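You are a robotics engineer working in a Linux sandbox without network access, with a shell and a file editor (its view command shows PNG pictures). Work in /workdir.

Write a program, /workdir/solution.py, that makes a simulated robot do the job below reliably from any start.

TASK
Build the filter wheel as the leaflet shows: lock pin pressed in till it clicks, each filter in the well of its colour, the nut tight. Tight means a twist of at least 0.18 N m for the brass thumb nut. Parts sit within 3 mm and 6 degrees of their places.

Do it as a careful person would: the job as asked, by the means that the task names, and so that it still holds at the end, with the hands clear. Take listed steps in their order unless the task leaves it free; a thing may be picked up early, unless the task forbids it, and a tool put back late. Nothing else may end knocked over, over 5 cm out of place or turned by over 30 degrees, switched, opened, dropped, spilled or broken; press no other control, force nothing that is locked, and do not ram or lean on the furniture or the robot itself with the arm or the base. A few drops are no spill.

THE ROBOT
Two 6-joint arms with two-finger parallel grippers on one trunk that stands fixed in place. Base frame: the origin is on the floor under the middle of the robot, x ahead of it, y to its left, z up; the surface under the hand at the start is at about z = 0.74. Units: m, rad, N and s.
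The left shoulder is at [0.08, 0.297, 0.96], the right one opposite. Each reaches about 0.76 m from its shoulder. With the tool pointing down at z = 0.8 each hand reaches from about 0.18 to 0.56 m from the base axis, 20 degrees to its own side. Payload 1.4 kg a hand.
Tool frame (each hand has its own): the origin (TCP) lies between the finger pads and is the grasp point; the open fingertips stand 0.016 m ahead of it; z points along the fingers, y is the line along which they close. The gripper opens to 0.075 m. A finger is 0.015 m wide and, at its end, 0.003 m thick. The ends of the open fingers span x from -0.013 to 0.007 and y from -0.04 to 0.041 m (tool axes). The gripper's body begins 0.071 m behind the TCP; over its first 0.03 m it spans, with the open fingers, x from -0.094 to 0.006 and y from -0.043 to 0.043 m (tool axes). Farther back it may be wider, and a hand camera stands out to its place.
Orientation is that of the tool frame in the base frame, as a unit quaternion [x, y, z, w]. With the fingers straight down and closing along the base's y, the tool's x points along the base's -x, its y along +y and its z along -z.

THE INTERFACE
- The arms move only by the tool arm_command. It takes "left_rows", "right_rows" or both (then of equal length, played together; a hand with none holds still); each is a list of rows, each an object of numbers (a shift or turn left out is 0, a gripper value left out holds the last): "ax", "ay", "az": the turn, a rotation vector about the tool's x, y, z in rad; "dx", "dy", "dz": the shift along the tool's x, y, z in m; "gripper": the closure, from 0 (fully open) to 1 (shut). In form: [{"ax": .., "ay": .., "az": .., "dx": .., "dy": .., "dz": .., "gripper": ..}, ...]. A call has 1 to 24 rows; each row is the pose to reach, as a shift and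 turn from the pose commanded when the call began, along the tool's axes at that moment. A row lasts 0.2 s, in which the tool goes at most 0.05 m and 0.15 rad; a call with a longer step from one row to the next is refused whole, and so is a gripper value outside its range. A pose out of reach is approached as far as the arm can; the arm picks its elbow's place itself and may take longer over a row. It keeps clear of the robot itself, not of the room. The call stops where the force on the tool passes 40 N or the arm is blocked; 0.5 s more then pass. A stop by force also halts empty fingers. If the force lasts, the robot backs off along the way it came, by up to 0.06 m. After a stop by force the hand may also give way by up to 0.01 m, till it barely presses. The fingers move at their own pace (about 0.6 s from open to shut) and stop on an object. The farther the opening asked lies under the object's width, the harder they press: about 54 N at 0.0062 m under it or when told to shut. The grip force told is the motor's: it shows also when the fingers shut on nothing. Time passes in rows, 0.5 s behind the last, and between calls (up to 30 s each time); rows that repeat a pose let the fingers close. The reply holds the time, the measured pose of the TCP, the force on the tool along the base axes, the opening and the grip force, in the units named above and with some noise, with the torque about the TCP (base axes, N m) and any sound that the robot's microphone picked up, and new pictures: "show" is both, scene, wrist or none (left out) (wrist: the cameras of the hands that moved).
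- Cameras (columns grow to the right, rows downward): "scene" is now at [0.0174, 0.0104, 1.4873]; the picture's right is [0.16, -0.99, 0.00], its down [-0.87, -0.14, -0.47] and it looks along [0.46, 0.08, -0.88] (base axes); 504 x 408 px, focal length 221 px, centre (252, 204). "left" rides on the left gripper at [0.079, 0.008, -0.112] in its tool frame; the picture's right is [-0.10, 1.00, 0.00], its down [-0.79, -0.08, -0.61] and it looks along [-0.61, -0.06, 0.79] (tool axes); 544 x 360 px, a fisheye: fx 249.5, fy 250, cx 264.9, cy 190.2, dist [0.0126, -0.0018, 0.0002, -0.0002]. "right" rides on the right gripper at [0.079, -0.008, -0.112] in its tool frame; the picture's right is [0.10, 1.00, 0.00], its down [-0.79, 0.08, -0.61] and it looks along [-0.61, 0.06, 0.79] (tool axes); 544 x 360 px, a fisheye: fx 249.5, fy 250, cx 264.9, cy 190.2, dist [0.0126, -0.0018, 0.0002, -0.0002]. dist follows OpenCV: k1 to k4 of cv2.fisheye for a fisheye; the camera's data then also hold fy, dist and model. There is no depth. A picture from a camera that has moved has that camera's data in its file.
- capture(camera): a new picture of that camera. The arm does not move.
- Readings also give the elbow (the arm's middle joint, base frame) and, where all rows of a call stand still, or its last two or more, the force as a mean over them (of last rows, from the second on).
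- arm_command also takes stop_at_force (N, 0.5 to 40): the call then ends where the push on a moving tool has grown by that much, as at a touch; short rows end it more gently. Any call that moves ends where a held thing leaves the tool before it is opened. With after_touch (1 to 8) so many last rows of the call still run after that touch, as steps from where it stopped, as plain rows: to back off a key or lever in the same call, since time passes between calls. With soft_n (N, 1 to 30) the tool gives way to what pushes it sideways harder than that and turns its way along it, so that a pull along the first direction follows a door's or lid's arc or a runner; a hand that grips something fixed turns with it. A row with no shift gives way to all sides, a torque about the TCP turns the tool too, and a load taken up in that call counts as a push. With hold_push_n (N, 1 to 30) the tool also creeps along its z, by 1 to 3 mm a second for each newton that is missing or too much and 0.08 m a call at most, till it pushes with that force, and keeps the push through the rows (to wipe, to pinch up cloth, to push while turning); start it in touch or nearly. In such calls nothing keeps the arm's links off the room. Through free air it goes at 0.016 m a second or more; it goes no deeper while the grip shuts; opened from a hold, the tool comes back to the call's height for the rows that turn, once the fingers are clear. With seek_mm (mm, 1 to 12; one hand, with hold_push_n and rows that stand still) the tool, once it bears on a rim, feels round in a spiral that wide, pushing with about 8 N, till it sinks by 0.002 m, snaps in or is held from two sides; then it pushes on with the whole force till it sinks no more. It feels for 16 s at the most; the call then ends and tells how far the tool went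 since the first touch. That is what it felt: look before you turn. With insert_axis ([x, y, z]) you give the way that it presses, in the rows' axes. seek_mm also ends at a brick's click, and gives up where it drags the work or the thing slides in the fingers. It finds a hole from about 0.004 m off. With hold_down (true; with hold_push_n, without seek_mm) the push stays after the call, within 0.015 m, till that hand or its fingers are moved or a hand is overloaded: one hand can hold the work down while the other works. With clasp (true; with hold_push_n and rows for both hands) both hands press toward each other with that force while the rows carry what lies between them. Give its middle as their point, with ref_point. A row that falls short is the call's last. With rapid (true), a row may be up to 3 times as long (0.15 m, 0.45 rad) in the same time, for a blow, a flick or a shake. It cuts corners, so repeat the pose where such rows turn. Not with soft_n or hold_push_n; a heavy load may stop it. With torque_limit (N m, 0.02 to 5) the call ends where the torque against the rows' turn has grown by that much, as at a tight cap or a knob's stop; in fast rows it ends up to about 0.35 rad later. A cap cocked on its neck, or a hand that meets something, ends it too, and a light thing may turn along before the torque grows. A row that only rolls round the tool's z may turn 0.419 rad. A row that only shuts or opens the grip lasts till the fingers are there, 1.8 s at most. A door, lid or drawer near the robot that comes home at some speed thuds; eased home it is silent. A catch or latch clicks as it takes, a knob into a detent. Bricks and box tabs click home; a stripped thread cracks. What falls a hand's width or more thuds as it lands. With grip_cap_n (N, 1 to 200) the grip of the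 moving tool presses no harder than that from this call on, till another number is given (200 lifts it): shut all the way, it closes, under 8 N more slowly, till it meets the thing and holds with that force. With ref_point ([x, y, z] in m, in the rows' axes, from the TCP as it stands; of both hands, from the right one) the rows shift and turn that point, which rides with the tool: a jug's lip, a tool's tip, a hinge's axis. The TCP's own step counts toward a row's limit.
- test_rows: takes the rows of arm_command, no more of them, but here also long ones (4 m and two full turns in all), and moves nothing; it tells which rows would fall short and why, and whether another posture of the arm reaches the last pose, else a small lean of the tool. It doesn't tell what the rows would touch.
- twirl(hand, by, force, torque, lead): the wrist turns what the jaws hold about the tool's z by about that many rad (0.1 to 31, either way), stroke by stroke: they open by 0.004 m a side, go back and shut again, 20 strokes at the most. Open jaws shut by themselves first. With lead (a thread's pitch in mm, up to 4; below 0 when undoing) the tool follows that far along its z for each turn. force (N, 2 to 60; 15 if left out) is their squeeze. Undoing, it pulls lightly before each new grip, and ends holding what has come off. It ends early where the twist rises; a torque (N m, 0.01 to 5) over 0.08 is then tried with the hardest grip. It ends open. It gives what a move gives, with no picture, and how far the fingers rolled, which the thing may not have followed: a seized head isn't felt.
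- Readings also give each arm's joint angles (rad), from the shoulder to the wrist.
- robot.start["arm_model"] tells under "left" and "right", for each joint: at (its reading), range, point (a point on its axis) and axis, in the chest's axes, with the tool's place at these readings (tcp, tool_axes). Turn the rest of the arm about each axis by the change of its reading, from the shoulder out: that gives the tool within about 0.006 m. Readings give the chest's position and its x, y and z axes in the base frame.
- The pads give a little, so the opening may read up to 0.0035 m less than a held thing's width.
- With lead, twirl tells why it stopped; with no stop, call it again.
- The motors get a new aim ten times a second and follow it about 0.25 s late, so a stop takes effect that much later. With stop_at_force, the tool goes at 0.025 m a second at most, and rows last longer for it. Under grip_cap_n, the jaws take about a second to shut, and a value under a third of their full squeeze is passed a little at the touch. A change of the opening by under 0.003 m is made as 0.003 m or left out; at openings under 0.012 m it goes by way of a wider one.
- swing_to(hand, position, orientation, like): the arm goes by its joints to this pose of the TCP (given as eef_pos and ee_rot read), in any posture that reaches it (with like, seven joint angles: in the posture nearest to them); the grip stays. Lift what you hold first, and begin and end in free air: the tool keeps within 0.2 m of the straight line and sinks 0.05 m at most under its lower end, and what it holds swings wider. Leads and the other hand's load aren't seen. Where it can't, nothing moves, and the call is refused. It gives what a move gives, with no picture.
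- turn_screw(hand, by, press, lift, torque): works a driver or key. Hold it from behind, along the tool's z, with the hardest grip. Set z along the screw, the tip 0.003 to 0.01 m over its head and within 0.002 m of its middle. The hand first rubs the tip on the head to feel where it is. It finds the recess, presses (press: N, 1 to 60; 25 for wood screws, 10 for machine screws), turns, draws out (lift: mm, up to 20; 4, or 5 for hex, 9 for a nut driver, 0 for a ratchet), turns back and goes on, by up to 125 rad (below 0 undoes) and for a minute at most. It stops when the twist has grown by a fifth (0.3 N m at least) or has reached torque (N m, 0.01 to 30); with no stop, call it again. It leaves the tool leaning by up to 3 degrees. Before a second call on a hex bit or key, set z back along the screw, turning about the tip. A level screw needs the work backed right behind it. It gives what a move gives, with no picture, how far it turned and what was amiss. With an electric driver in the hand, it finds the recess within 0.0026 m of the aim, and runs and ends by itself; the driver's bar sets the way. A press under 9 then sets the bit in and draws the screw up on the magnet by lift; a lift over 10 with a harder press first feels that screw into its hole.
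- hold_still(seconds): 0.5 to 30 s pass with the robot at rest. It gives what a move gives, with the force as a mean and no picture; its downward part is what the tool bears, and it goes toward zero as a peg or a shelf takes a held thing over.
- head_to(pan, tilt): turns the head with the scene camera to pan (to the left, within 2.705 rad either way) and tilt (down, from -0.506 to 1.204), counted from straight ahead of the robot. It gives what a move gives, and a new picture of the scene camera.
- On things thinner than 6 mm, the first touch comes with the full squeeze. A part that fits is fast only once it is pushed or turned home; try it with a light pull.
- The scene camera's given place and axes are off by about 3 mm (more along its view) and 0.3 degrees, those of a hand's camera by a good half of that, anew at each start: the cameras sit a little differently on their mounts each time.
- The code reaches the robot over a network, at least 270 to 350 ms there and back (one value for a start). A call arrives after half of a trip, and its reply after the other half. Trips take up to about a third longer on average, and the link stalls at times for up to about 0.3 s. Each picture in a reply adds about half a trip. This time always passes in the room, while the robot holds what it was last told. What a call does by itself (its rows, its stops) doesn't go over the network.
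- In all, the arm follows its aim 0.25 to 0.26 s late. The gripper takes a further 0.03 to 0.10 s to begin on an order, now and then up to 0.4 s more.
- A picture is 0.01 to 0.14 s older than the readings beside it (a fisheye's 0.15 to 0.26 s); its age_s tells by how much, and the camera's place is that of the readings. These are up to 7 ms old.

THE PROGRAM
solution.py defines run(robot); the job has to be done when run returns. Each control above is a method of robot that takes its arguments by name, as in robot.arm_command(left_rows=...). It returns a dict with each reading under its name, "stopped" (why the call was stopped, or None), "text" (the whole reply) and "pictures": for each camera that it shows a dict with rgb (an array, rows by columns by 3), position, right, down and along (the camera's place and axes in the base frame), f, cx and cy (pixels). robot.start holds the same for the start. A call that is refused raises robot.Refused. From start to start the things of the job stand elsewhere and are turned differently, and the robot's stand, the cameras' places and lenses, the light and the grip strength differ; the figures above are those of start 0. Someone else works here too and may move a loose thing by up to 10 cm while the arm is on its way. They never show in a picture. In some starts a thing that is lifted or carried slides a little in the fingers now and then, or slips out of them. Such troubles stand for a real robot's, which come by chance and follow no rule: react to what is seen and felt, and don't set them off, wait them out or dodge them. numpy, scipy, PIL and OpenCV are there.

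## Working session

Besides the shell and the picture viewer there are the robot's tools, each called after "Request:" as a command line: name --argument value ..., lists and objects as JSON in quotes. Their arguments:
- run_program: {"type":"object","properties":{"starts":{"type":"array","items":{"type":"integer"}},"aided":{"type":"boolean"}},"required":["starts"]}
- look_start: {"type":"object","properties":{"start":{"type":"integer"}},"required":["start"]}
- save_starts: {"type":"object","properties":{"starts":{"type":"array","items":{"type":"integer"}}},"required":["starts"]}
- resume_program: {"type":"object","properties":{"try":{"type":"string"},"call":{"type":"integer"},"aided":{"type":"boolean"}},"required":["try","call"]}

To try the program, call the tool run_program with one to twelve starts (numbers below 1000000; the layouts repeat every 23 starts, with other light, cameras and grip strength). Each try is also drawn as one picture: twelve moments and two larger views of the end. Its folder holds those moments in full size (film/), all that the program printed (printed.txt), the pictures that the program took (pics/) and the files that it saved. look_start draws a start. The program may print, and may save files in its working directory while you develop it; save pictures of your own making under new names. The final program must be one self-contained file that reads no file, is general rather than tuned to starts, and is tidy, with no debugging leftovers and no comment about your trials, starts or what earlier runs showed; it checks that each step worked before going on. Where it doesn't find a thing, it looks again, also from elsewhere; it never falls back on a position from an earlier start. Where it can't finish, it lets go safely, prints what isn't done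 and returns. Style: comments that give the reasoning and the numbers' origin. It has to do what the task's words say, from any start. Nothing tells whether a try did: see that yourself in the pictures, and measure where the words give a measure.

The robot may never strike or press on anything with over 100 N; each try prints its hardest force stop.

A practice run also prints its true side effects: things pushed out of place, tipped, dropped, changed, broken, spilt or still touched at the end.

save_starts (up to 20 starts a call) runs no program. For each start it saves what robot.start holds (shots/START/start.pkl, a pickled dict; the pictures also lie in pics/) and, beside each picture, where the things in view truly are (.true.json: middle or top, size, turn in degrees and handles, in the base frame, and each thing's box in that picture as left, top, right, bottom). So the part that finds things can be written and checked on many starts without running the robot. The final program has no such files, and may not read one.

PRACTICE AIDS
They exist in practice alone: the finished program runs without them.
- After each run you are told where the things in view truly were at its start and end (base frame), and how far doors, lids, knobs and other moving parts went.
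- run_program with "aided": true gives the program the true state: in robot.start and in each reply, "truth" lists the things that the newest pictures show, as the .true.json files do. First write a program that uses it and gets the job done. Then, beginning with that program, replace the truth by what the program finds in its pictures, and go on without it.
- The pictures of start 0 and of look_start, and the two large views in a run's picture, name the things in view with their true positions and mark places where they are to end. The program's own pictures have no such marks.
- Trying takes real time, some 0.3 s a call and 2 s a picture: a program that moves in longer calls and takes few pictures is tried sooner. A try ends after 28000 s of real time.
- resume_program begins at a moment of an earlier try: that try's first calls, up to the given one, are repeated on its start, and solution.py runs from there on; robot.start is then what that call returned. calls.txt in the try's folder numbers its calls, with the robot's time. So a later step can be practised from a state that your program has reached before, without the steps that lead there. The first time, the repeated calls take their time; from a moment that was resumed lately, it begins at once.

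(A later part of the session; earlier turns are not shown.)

View /workdir/tmp/a.png

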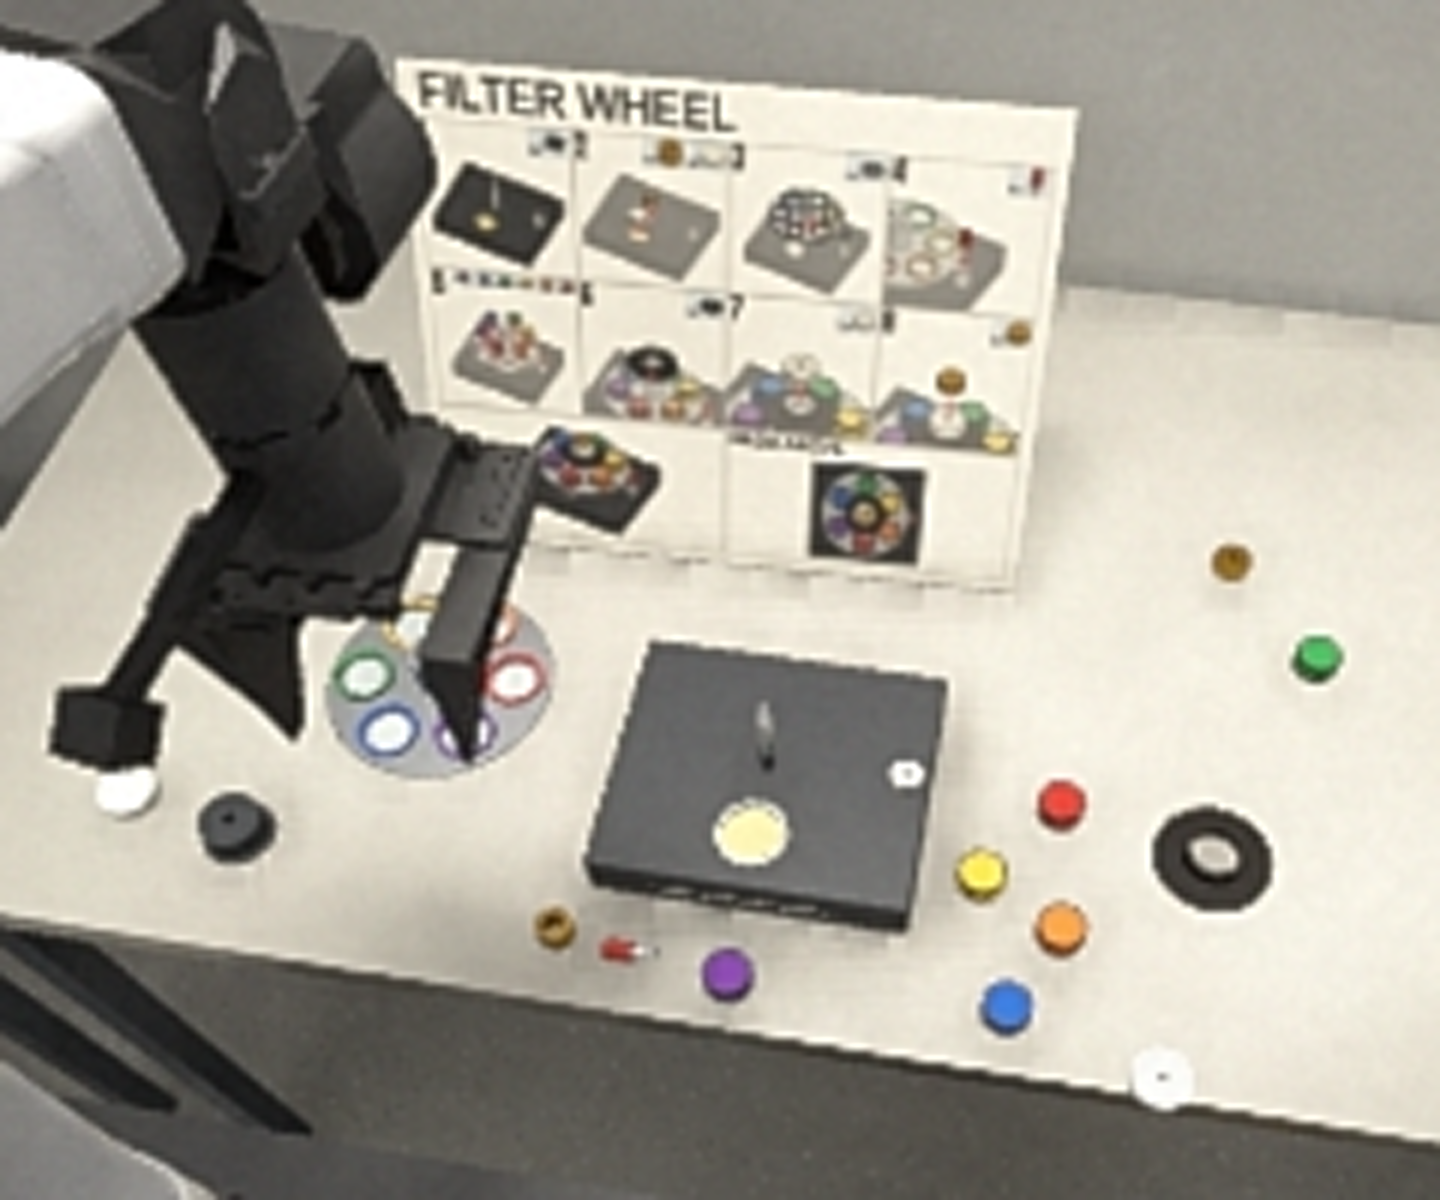

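View /workdir/tmp/b.png

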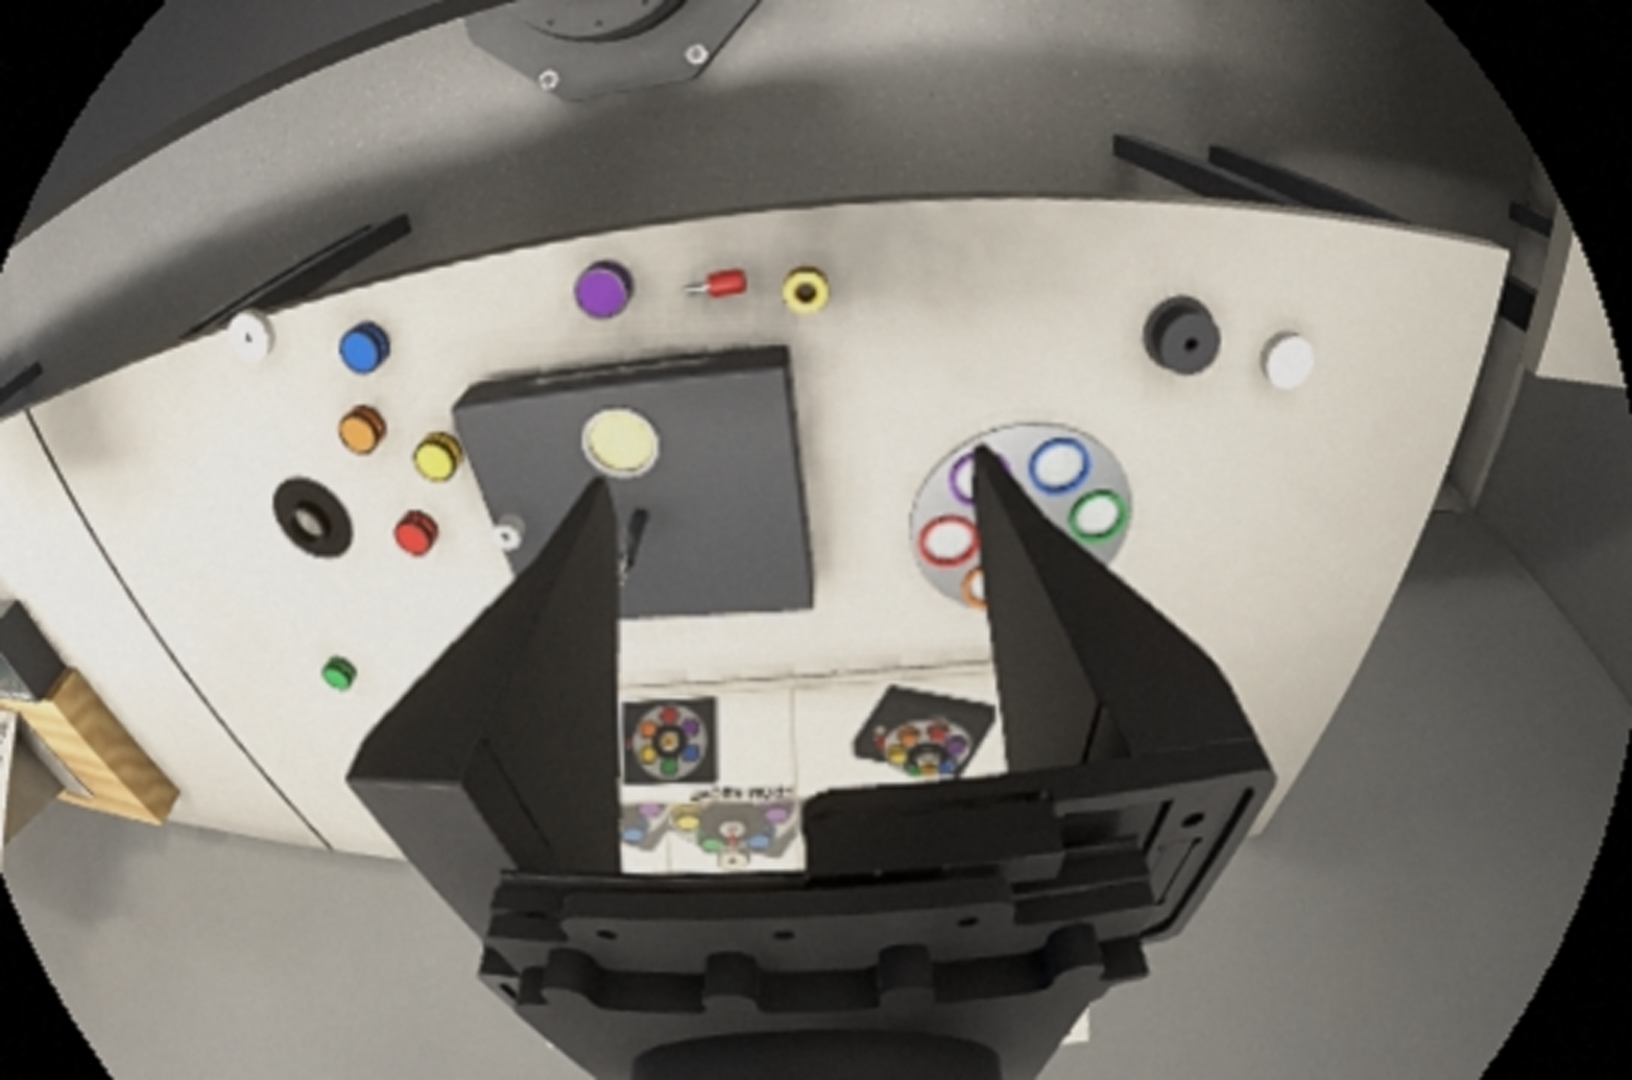

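```bash
cd /workdir; python3 - <<'E'
import cv2,numpy as np
for k in range(2):
    ims=[]
    for s in range(k*12,min(23,k*12+12)):
        im=cv2.imread(f'shots/{s}/pics/000_scene.png')[30:300,60:460].copy()
        im=cv2.resize(im,None,fx=1.5,fy=1.5,interpolation=cv2.INTER_CUBIC)
        cv2.putText(im,str(s),(5,25),0,0.9,(0,0,255),2);ims.append(im)
    while len(ims)<12: ims.append(ims[0]*0)
    cv2.imwrite(f'tmp/m{k}.png',np.vstack([np.hstack(ims[i*3:i*3+3]) for i in range(4)]))
E
```

```text
(no output)
```

View /workdir/tmp/m0.png

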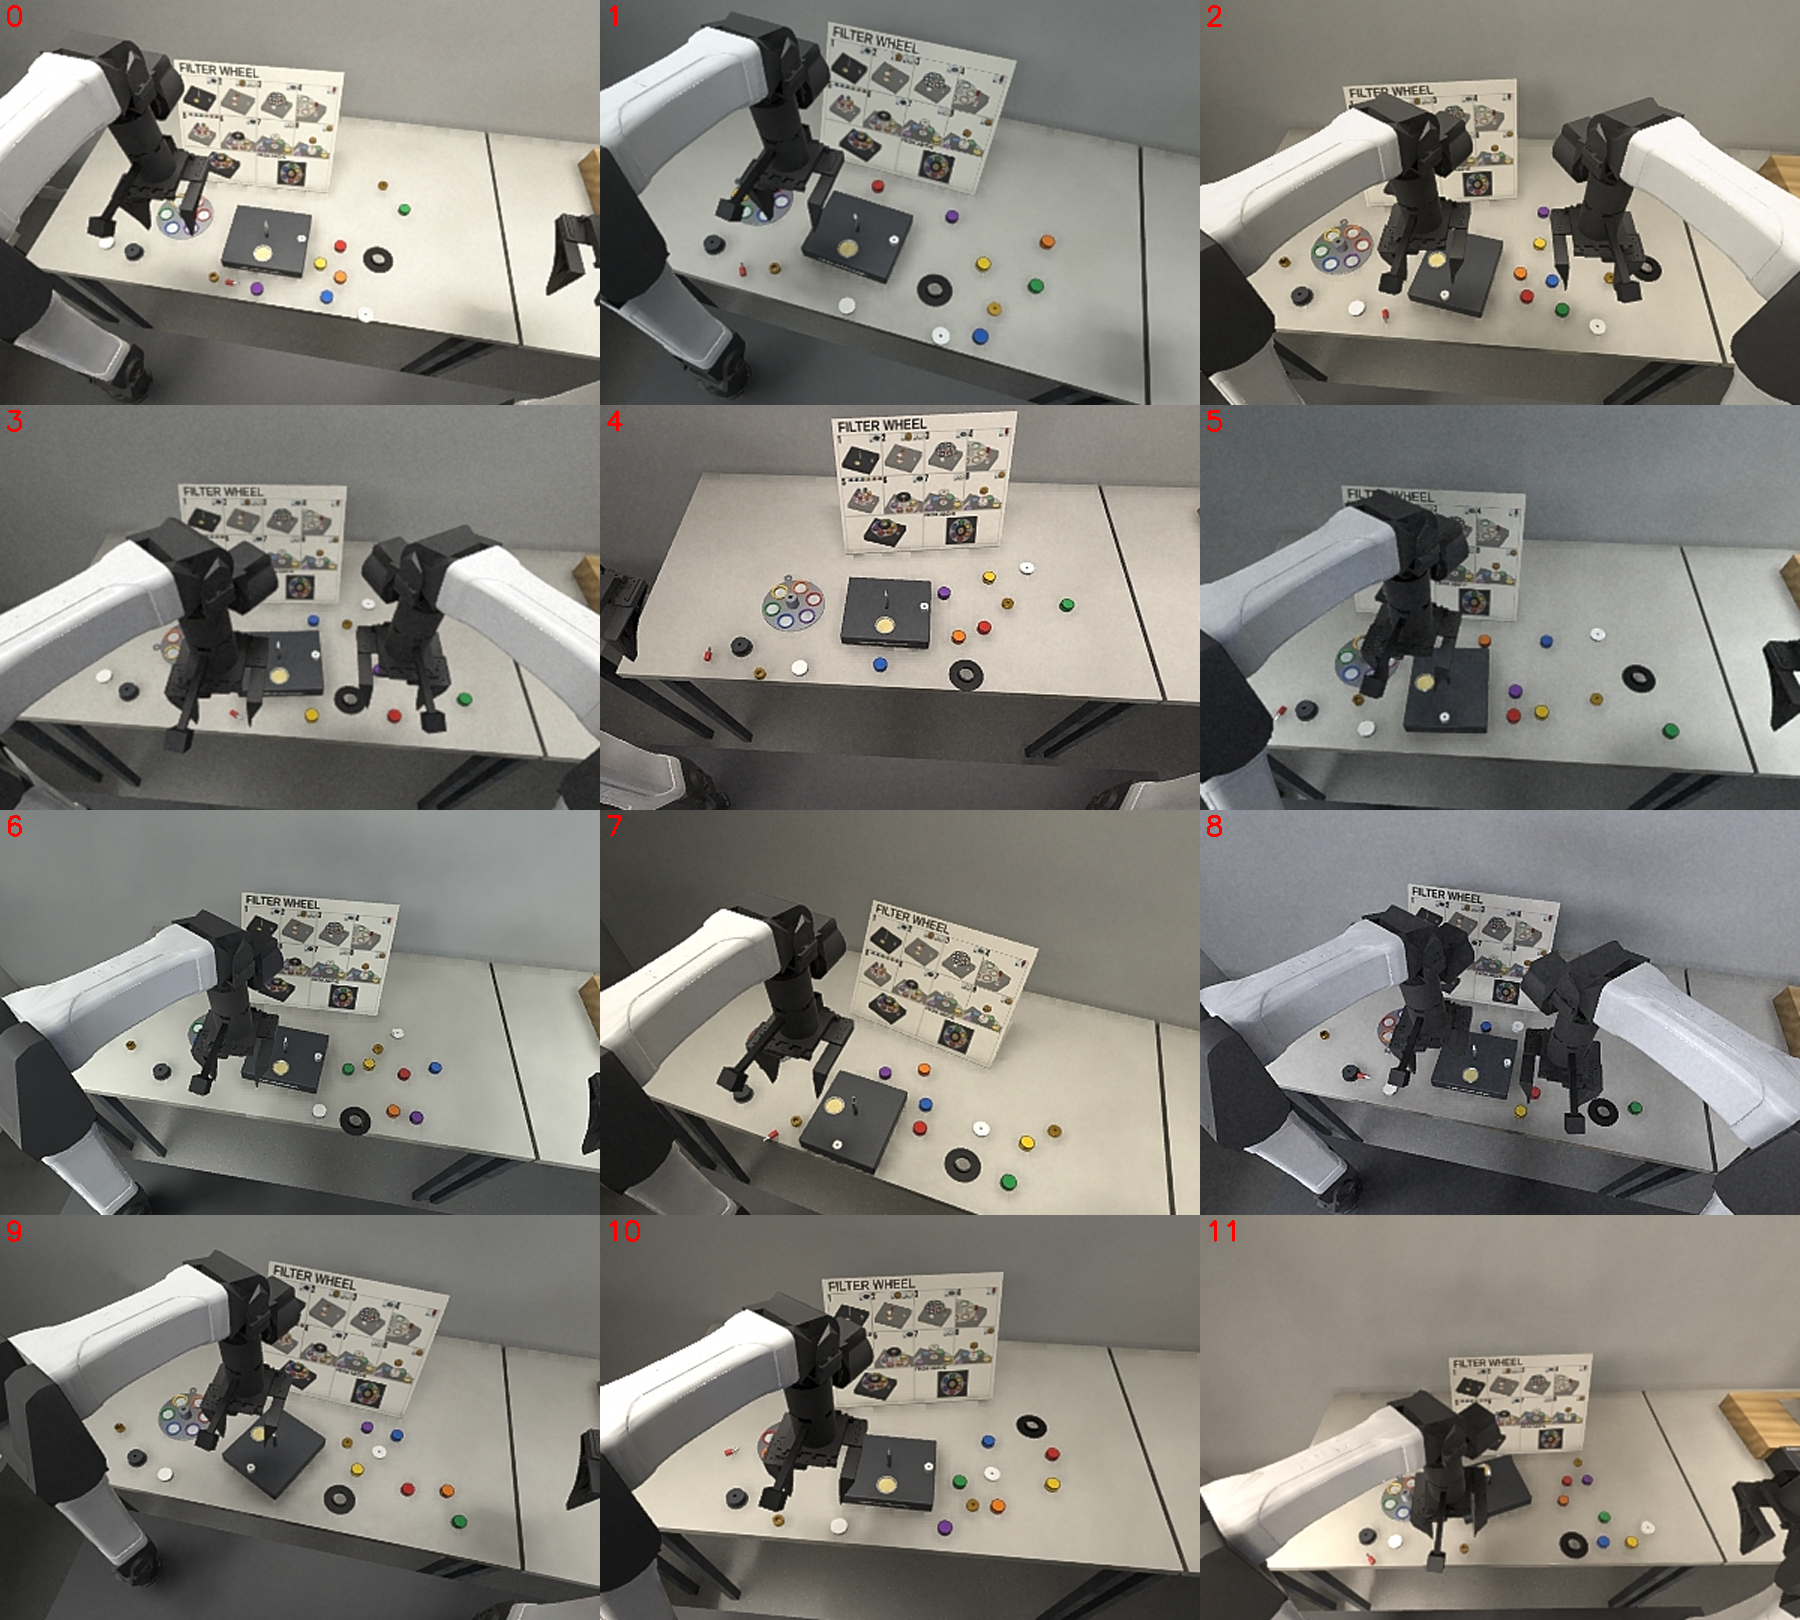

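View /workdir/tmp/m1.png

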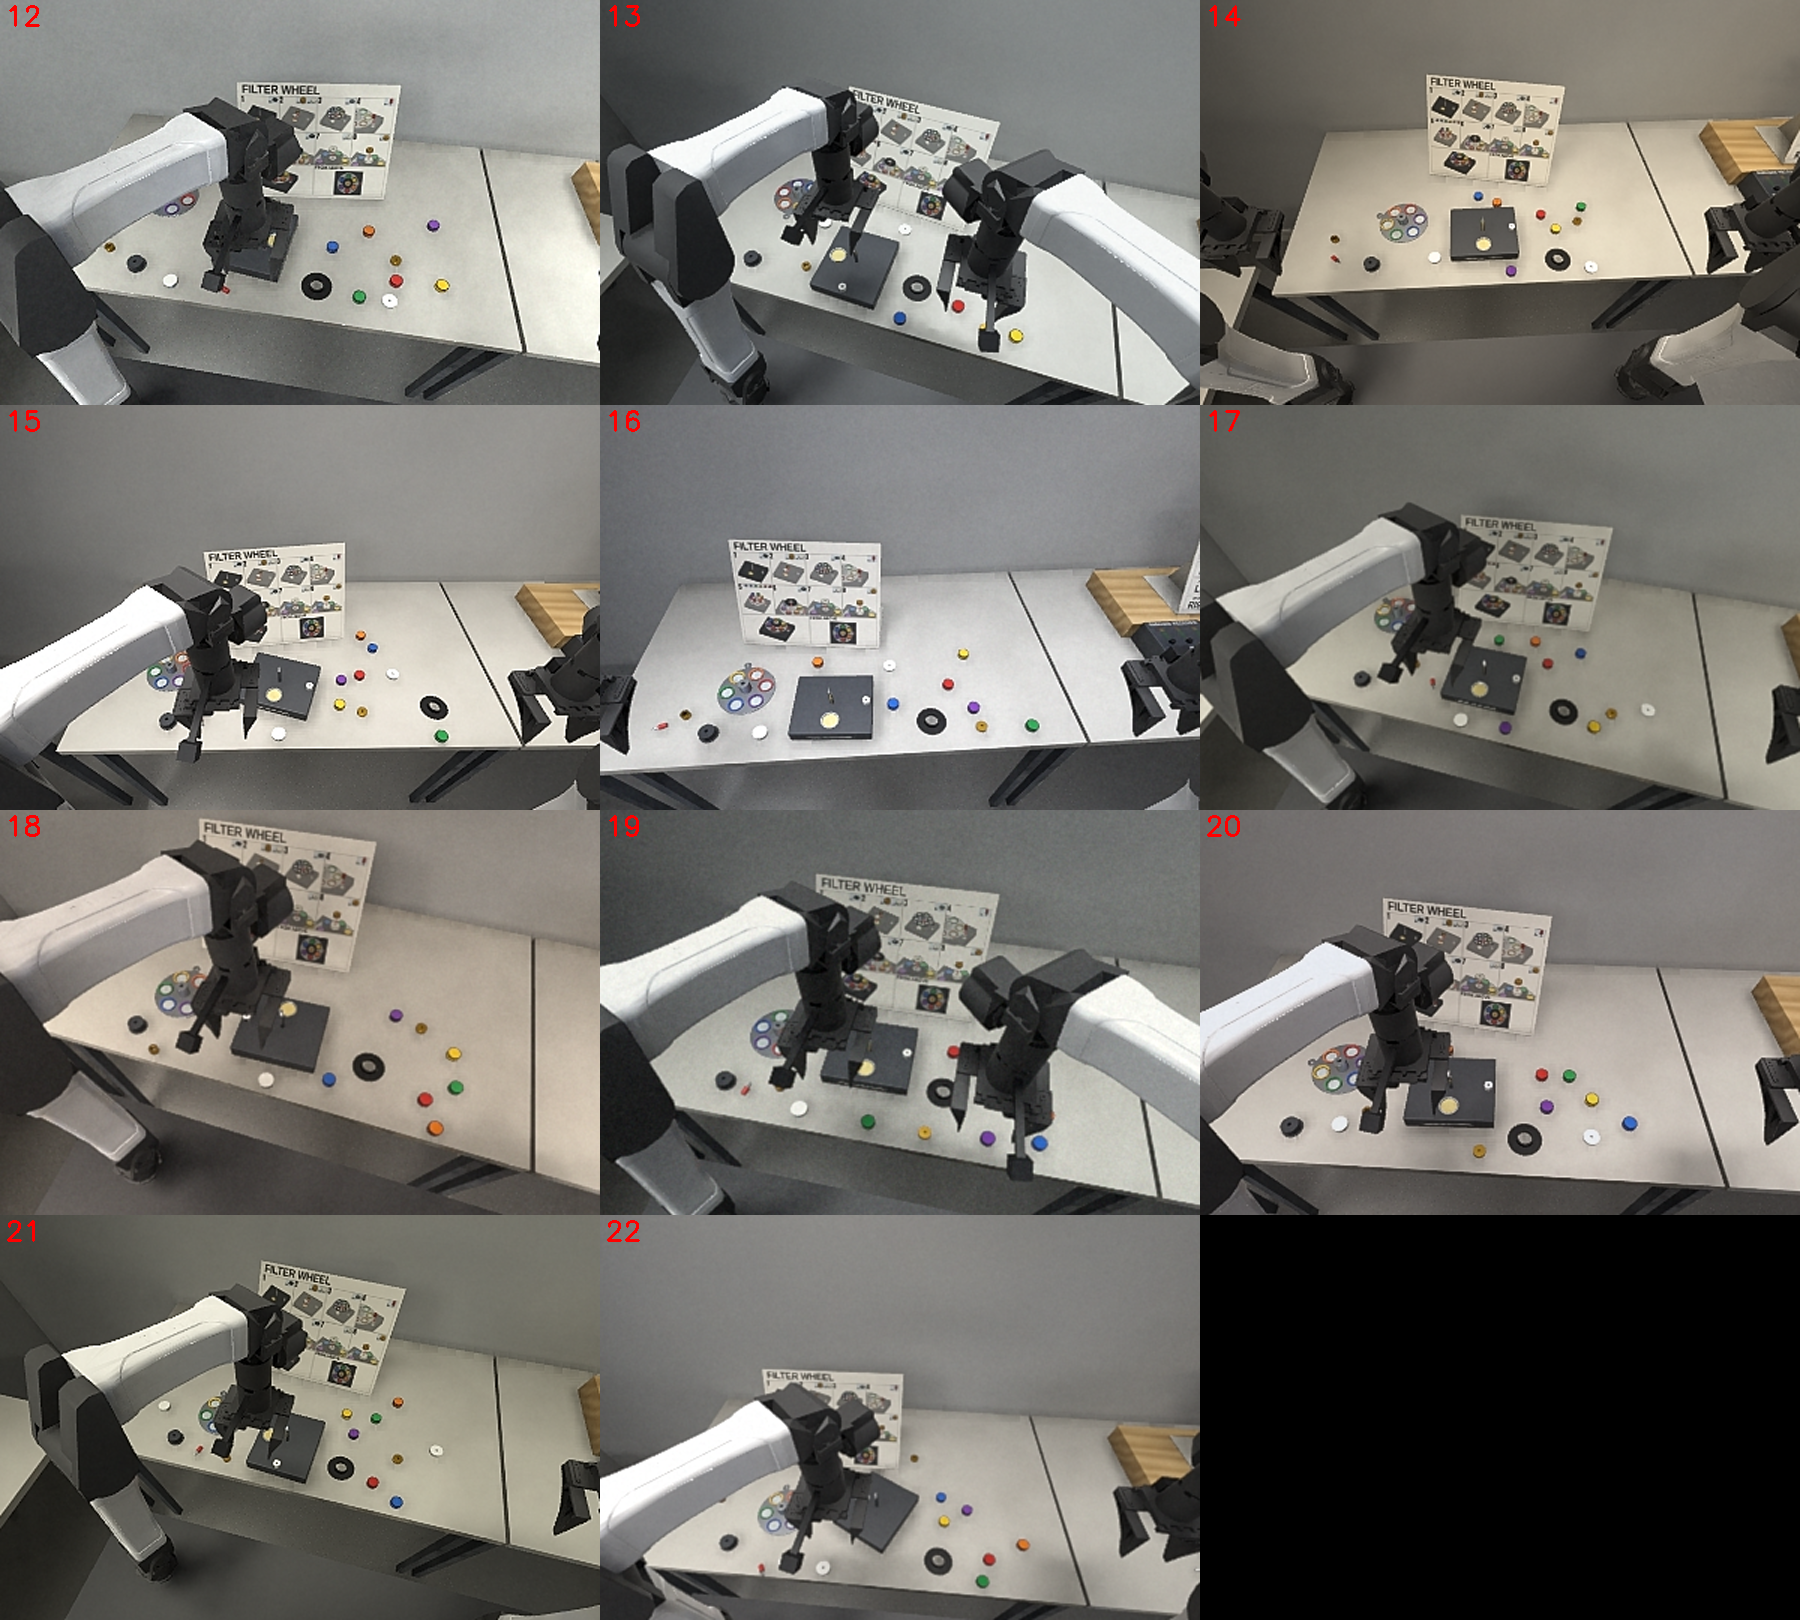

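```bash
cd /workdir; python3 - <<'E'
import json,numpy as np
c=json.load(open('shots/0/pics/000_scene.json'))
def ray(u,v): return np.array(c['along'])+(u-c['cx'])/c['f']*np.array(c['right'])+(v-c['cy'])/c['f']*np.array(c['down'])
p=np.array(c['position'])
r=ray(279.2,158.3); b=p+r*(0.74-p[2])/r[2]; print(b)
for uv in [(289.7,78),(175.8,70)]:
    r=ray(*uv)
    for x in (b[0],b[0]+.05,b[0]+.1): print(p+r*(x-p[0])/r[0])
E
cat > solution.py <<'E'
import numpy as np, os, sys
from scipy.spatial.transform import Rotation as Rot
DOWN=np.array([[-1.,0,0],[0,1,0],[0,0,-1]])
def run(robot):
    print(os.getcwd(), os.listdir('.'), os.path.exists('/workdir/shots'), [m for m in dir(robot) if not m.startswith('_')])
    def sw(h,p,R):
        try:
            r=robot.swing_to(hand=h,position=list(map(float,p)),orientation=list(map(float,Rot.from_matrix(R).as_quat())))
            print(p, r['text']); print(list(r.keys()))
        except robot.Refused as e: print('refused',e)
    R=Rot.from_euler('y',-70,degrees=True).as_matrix()@DOWN
    for p in [(0.55,0.3,1.0),(0.64,0.32,1.0),(0.64,0.2,1.0),(0.64,0.1,1.0),(0.62,0.1,0.93),(0.62,0.2,0.93),(0.62,0.32,0.93)]:
        sw('left',p,R)
        r=robot.capture(camera='left')
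    print(r.keys(), r['text'])
    if 'truth' in r: print(r['truth'])
E
```

```text
[ 0.64751485 -0.0048103   0.74      ]
[0.64751485 0.00340233 1.09426977]
[0.69751485 0.00284706 1.06308258]
[0.74751485 0.00229179 1.03189539]
[0.64751485 0.3490835  1.08392411]
[0.69751485 0.37595825 1.05191599]
[0.74751485 0.40283299 1.01990786]
```

Request:
run_program --starts '[0]' --aided true

```text
start 0: the program ran to its end; ended at 13 s after 14 calls; force stops 0; side effects: none; picture: runs/003_start0/film.png
truly, at the start (base frame, m): filter viewer lamp middle [0.46, 0.138, 0.792], turned -90.0 degrees; opal diffuser middle [0.389, 0.555, 0.746], turned -51.0 degrees; brass collar middle [0.34, 0.252, 0.747], turned -180.0 degrees; filter turret middle [0.523, 0.385, 0.757], turned 8.0 degrees; red filter cell middle [0.479, -0.048, 0.748], turned 124.0 degrees; orange filter cell middle [0.39, -0.056, 0.748], turned -25.0 degrees; yellow filter cell middle [0.419, -0.004, 0.748], turned 89.0 degrees; green filter cell middle [0.626, -0.212, 0.748], turned -44.0 degrees; blue filter cell middle [0.333, -0.029, 0.748], turned 163.0 degrees; purple filter cell middle [0.326, 0.14, 0.748], turned 173.0 degrees; keeper ring middle [0.46, -0.148, 0.747], turned 44.0 degrees; thick washer middle [0.304, -0.123, 0.745], turned -109.0 degrees; brass thumb nut middle [0.703, -0.15, 0.747], turned 90.0 degrees; lock pin middle [0.332, 0.202, 0.747], turned -86.0 degrees; pin holder middle [0.375, 0.475, 0.75], turned -90.0 degrees
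truly, at the end (base frame, m): filter viewer lamp middle [0.46, 0.138, 0.792], turned -90.0 degrees; opal diffuser middle [0.389, 0.555, 0.746], turned -51.0 degrees; brass collar middle [0.34, 0.252, 0.747], turned -180.0 degrees; filter turret middle [0.523, 0.385, 0.757], turned 8.0 degrees; red filter cell middle [0.479, -0.048, 0.748], turned 124.0 degrees; orange filter cell middle [0.39, -0.056, 0.748], turned -25.0 degrees; yellow filter cell middle [0.419, -0.004, 0.748], turned 89.0 degrees; green filter cell middle [0.626, -0.212, 0.748], turned -44.0 degrees; blue filter cell middle [0.333, -0.029, 0.748], turned 163.0 degrees; purple filter cell middle [0.326, 0.14, 0.748], turned 173.0 degrees; keeper ring middle [0.46, -0.148, 0.747], turned 44.0 degrees; thick washer middle [0.304, -0.123, 0.745], turned -109.0 degrees; brass thumb nut middle [0.703, -0.15, 0.747], turned 90.0 degrees; lock pin middle [0.332, 0.202, 0.747], turned -86.0 degrees; leaflet middle [0.742, 0.215, 0.873], turned -88.0 degrees; pin holder middle [0.375, 0.475, 0.75], turned -90.0 degrees
ght_joint angles', 'right_elbow', 'chest position', 'chest axes', 'head pan, tilt', 'truth', 'pictures']
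dict_keys(['stopped', 'text', 'taken', 'truth', 'pictures']) taken
[{'name': 'filter viewer lamp', 'centre': [0.46, 0.138, 0.792], 'size': [0.204, 0.176, 0.104], 'yaw': -90.0, 'tilt': 0, 'foot_top_z': [0.74, 0.844]}, {'name': 'opal diffuser', 'centre': [0.389, 0.555, 0.746], 'size': [0.036, 0.036, 0.012], 'yaw': -51.0, 'tilt': 0, 'foot_top_z': [0.74, 0.752]}, {'name': 'brass collar', 'centre': [0.34, 0.252, 0.747], 'size': [0.024, 0.024, 0.014], 'yaw': -180.0, 'tilt': 0, 'foot_top_z': [0.74, 0.754]}, {'name': 'filter turret', 'centre': [0.523, 0.385, 0.757], 'size': [0.176, 0.154, 0.034], 'yaw': 8.0, 'tilt': 0, 'foot_top_z': [0.74, 0.774]}, {'name': 'red filter cell', 'centre': [0.479, -0.048, 0.748], 'size': [0.032, 0.032, 0.016], 'yaw': 124.0, 'tilt': 0, 'foot_top_z': [0.74, 0.756]}, {'name': 'orange filter cell', 'centre': [0.39, -0.056, 0.748], 'size': [0.032, 0.032, 0.016], 'yaw': -25.0, 'tilt': 0, 'foot_top_z': [0.74, 0.756]}, {'name': 'yellow filter cell', 'centre': [0.419, -0.004, 0.748], 'size': [0.032, 0.032, 0.016], 'yaw': 89.0, 'tilt': 0, 'foot_top_z': [0.74, 0.756]}, {'name': 'green filter cell', 'centre': [0.626, -0.212, 0.748], 'size': [0.032, 0.032, 0.016], 'yaw': -44.0, 'tilt': 0, 'foot_top_z': [0.74, 0.756]}, {'name': 'blue filter cell', 'centre': [0.333, -0.029, 0.748], 'size': [0.032, 0.032, 0.016], 'yaw': 163.0, 'tilt': 0, 'foot_top_z': [0.74, 0.756]}, {'name': 'purple filter cell', 'centre': [0.326, 0.14, 0.748], 'size': [0.032, 0.032, 0.016], 'yaw': 173.0, 'tilt': 0, 'foot_top_z': [0.74, 0.756]}, {'name': 'keeper ring', 'centre': [0.46, -0.148, 0.747], 'size': [0.078, 0.078, 0.014], 'yaw': 44.0, 'tilt': 0, 'foot_top_z': [0.74, 0.754]}, {'name': 'thick washer', 'centre': [0.304, -0.123, 0.745], 'size': [0.036, 0.036, 0.01], 'yaw': -109.0, 'tilt': 0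, 'foot_top_z': [0.74, 0.75]}, {'name': 'brass thumb nut', 'centre': [0.703, -0.15, 0.747], 'size': [0.028, 0.028, 0.015], 'yaw': 90.0, 'tilt': 0, 'foot_top_z': [0.74, 0.755]}, {'name': 'lock pin', 'centre': [0.332, 0.202, 0.747], 'size': [0.014, 0.014, 0.034], 'yaw': -86.0, 'tilt': 90, 'foot_top_z': [0.74, 0.754]}, {'name': 'leaflet', 'centre': [0.742, 0.215, 0.873], 'size': [0.42, 0.193, 0.265], 'yaw': -88.0, 'tilt': 0, 'foot_top_z': [0.74, 1.005]}, {'name': 'pin holder', 'centre': [0.375, 0.475, 0.75], 'size': [0.048, 0.048, 0.02], 'yaw': -90.0, 'tilt': 0, 'foot_top_z': [0.74, 0.76]}]
```

```bash
cd /workdir; ls -R runs/003_start0; cat runs/003_start0/calls.txt; head -c 3500 runs/003_start0/printed.txt; cat runs/003_start0/pics/*left.json | head -c 1000
```

```text
runs/003_start0:
calls.txt
film
film.png
pics
printed.txt
solution.py

runs/003_start0/film:
00_0s.png
01_0s.png
02_5s.png
03_5s.png
04_5s.png
05_5s.png
06_10s.png
07_10s.png
08_10s.png
09_10s.png
10_13s.png
11_13s.png

runs/003_start0/pics:
000_left.json
000_left.png
000_right.json
000_right.png
000_scene.json
000_scene.png
002_left.json
002_left.png
004_left.json
004_left.png
007_left.json
007_left.png
009_left.json
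009_left.png
011_left.json
011_left.png
014_left.json
014_left.png
016_left.json
016_left.png
1 1.6 s swing_to
2 1.9 s capture
3 3.5 s swing_to
4 3.8 s capture
5 5.2 s swing_to
6 5.6 s capture
7 6.9 s swing_to
8 7.2 s capture
9 8.7 s swing_to
10 9.0 s capture
11 10.3 s swing_to
12 10.8 s capture
13 12.2 s swing_to
14 12.5 s capture
/workdir/runs/003_start0 ['.link', 'solution.py', 'printed.txt', 'pics'] True ['Refused', 'start']
(0.55, 0.3, 1.0) t: 1.6
left_eef_pos: [0.5503, 0.2992, 1.0036]
left_ee_rot: [0.001, 0.82, -0.001, 0.573]
left_ft_force: [0.1, -0.1, 0.4]
left_ft_torque: [0.0, 0.1, 0.02]
left_opening: 0.0751
left_finger_force: 0.0
left_joint angles: [0.002, 0.099, 0.0, 2.098, -0.276, 1.569, 0.0]
left_elbow: [0.106, 0.2999, 1.2231]
right_eef_pos: [0.2935, -0.4142, 1.0012]
right_ee_rot: [0.0, 1.0, -0.003, 0.001]
right_ft_force: [0.3, 0.1, -0.7]
right_ft_torque: [-0.01, -0.02, 0.02]
right_opening: 0.0751
right_finger_force: 0.1
right_joint angles: [-0.387, 0.103, 0.0, 1.632, 1.401, 1.576, -0.387]
right_elbow: [0.1039, -0.318, 1.223]
chest position: [-0.0, -0.0001, 0.96]
chest axes: [[1.0, 0.0, 0.0], [0.0, 1.0, 0.0], [0.0, 0.0, 1.0]]
head pan, tilt: [0.162, 1.082]
['stopped', 'text', 't', 'left_eef_pos', 'left_ee_rot', 'left_ft_force', 'left_ft_torque', 'left_opening', 'left_finger_force', 'left_joint angles', 'left_elbow', 'right_eef_pos', 'right_ee_rot', 'right_ft_force', 'right_ft_torque', 'right_opening', 'right_finger_force', 'right_joint angles', 'right_elbow', 'chest position', 'chest axes', 'head pan, tilt', 'truth', 'pictures']
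(0.64, 0.32, 1.0) t: 3.5
left_eef_pos: [0.6382, 0.3189, 1.0021]
left_ee_rot: [0.0, 0.817, -0.001, 0.576]
left_ft_force: [-3.2, -0.3, -1.1]
left_ft_torque: [-0.02, -0.04, 0.01]
left_opening: 0.0751
left_finger_force: 0.0
left_joint angles: [-0.045, 0.417, 0.0, 1.705, -0.208, 1.525, -0.014]
left_elbow: [0.1872, 0.306, 1.2009]
right_eef_pos: [0.2935, -0.4143, 1.0012]
right_ee_rot: [0.0, 1.0, -0.003, 0.001]
right_ft_force: [0.1, -1.2, -0.1]
right_ft_torque: [-0.02, 0.02, 0.01]
right_opening: 0.0751
right_finger_force: 0.1
right_joint angles: [-0.387, 0.103, 0.0, 1.632, 1.401, 1.576, -0.387]
right_elbow: [0.1039, -0.318, 1.223]
chest position: [-0.0, -0.0001, 0.96]
chest axes: [[1.0, 0.0, 0.0], [0.0, 1.0, 0.0], [0.0, 0.0, 1.0]]
head pan, tilt: [0.162, 1.082]
['stopped', 'text', 't', 'left_eef_pos', 'left_ee_rot', 'left_ft_force', 'left_ft_torque', 'left_opening', 'left_finger_force', 'left_joint angles', 'left_elbow', 'right_eef_pos', 'right_ee_rot', 'right_ft_force', 'right_ft_torque', 'right_opening', 'right_finger_force', 'right_joint angles', 'right_elbow', 'chest position', 'chest axes', 'head pan, tilt', 'truth', 'pictures']
(0.64, 0.2, 1.0) t: 5.2
left_eef_pos: [0.6388, 0.1981, 1.0012]
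left_ee_rot: [0.005, 0.818, -0.004, 0.575]
left_ft_force: [-0.1, 1.0, 0.2]
left_ft_torque: [0.0, -0.02, -0.06]
left_opening: 0.0751
left_finger_force: 0.1
left_joint angles: [0.225, 0.461, 0.0, 1.639, -0.178, 1.772, 0.073]
left_elbow: [0.194, 0.269, 1.196]
right_eef_pos: [0.2932, -0.4148, 1.0012]
right_ee_rot: [0.001, 1.0, -0.003, 0.002]
right_ft_force: [0.9, 0.5, 0.5]
right_ft_torque: [-0.04, 0.01, -0.03]
right_opening: 0.0751
right_finger_force: 0.1
right_joint angles: [-0.389, 0.103, 0.0, 1.632, 1.401, 1.576, -0.387]
right_elbow: [0.1039, -0.318, 1.223]
chest position: [-0.0, -0.0001, 0.96]
chest axes: [[1.0, 0.0, 0.0], [0.0, 1.0, 0.0], [0.0, 0.0, 1.0]]
head pan, tilt: [0.162, 1.082]
['stopped', 'text', 't', 'left_eef_pos', 'left_ee_rot', 'left_ft_force', 'left_ft_torque', 'left_opening', 'left_finger_force', 'left_joint angles', 'left_elbow', 'right_eef_pos', 'right_ee_rot', 'right_ft_force', 'right_ft_torque', 'right_opening', 'right_finger_force', 'right_joint angles', 'right_elbow', 'chest position', 'chest axes', 'head pan, tilt', 'trut{"position": [0.2164, 0.2691, 1.1438], "right": [0.0991, 0.9951, -0.0056], "down": [0.7866, -0.0749, 0.6129], "along": [0.6094, -0.0651, -0.7901], "f": 249.5, "cx": 264.9, "cy": 190.2, "fy": 250.0, "dist": [0.0126, -0.0018, 0.0002, -0.0002], "model": "fisheye", "age_s": 0.217}{"position": [0.4164, 0.3075, 0.9637], "right": [0.0358, 0.9951, 0.0916], "down": [-0.3093, -0.0761, 0.9479], "along": [0.9503, -0.0622, 0.3051], "f": 249.5, "cx": 264.9, "cy": 190.2, "fy": 250.0, "dist": [0.0126, -0.0018, 0.0002, -0.0002], "model": "fisheye", "age_s": 0.213}{"position": [0.5056, 0.327, 0.9641], "right": [0.034, 0.9953, 0.0904], "down": [-0.3131, -0.0752, 0.9468], "along": [0.9491, -0.0605, 0.3091], "f": 249.5, "cx": 264.9, "cy": 190.2, "fy":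 250.0, "dist": [0.0126, -0.0018, 0.0002, -0.0002], "model": "fisheye", "age_s": 0.222}{"position": [0.506, 0.2071, 0.9636], "right": [0.046, 0.9946, 0.0926], "down": [-0.3108, -0.0738, 0.9476], "along": [0.9494, -0.0723, 0.3057], "f": 249.5, "cx": 264.9, "cy"
```

```bash
cd /workdir; python3 - <<'E'
import cv2,numpy as np,glob
f=sorted(glob.glob('runs/003_start0/pics/*left.png'))[1:]
ims=[cv2.resize(cv2.imread(x)[::-1,::-1],None,fx=1.6,fy=1.6,interpolation=cv2.INTER_CUBIC) for x in f[1:7]]
cv2.imwrite('tmp/a.png',np.vstack([np.hstack(ims[i*2:i*2+2]) for i in range(3)]))
E
```

```text
(no output)
```

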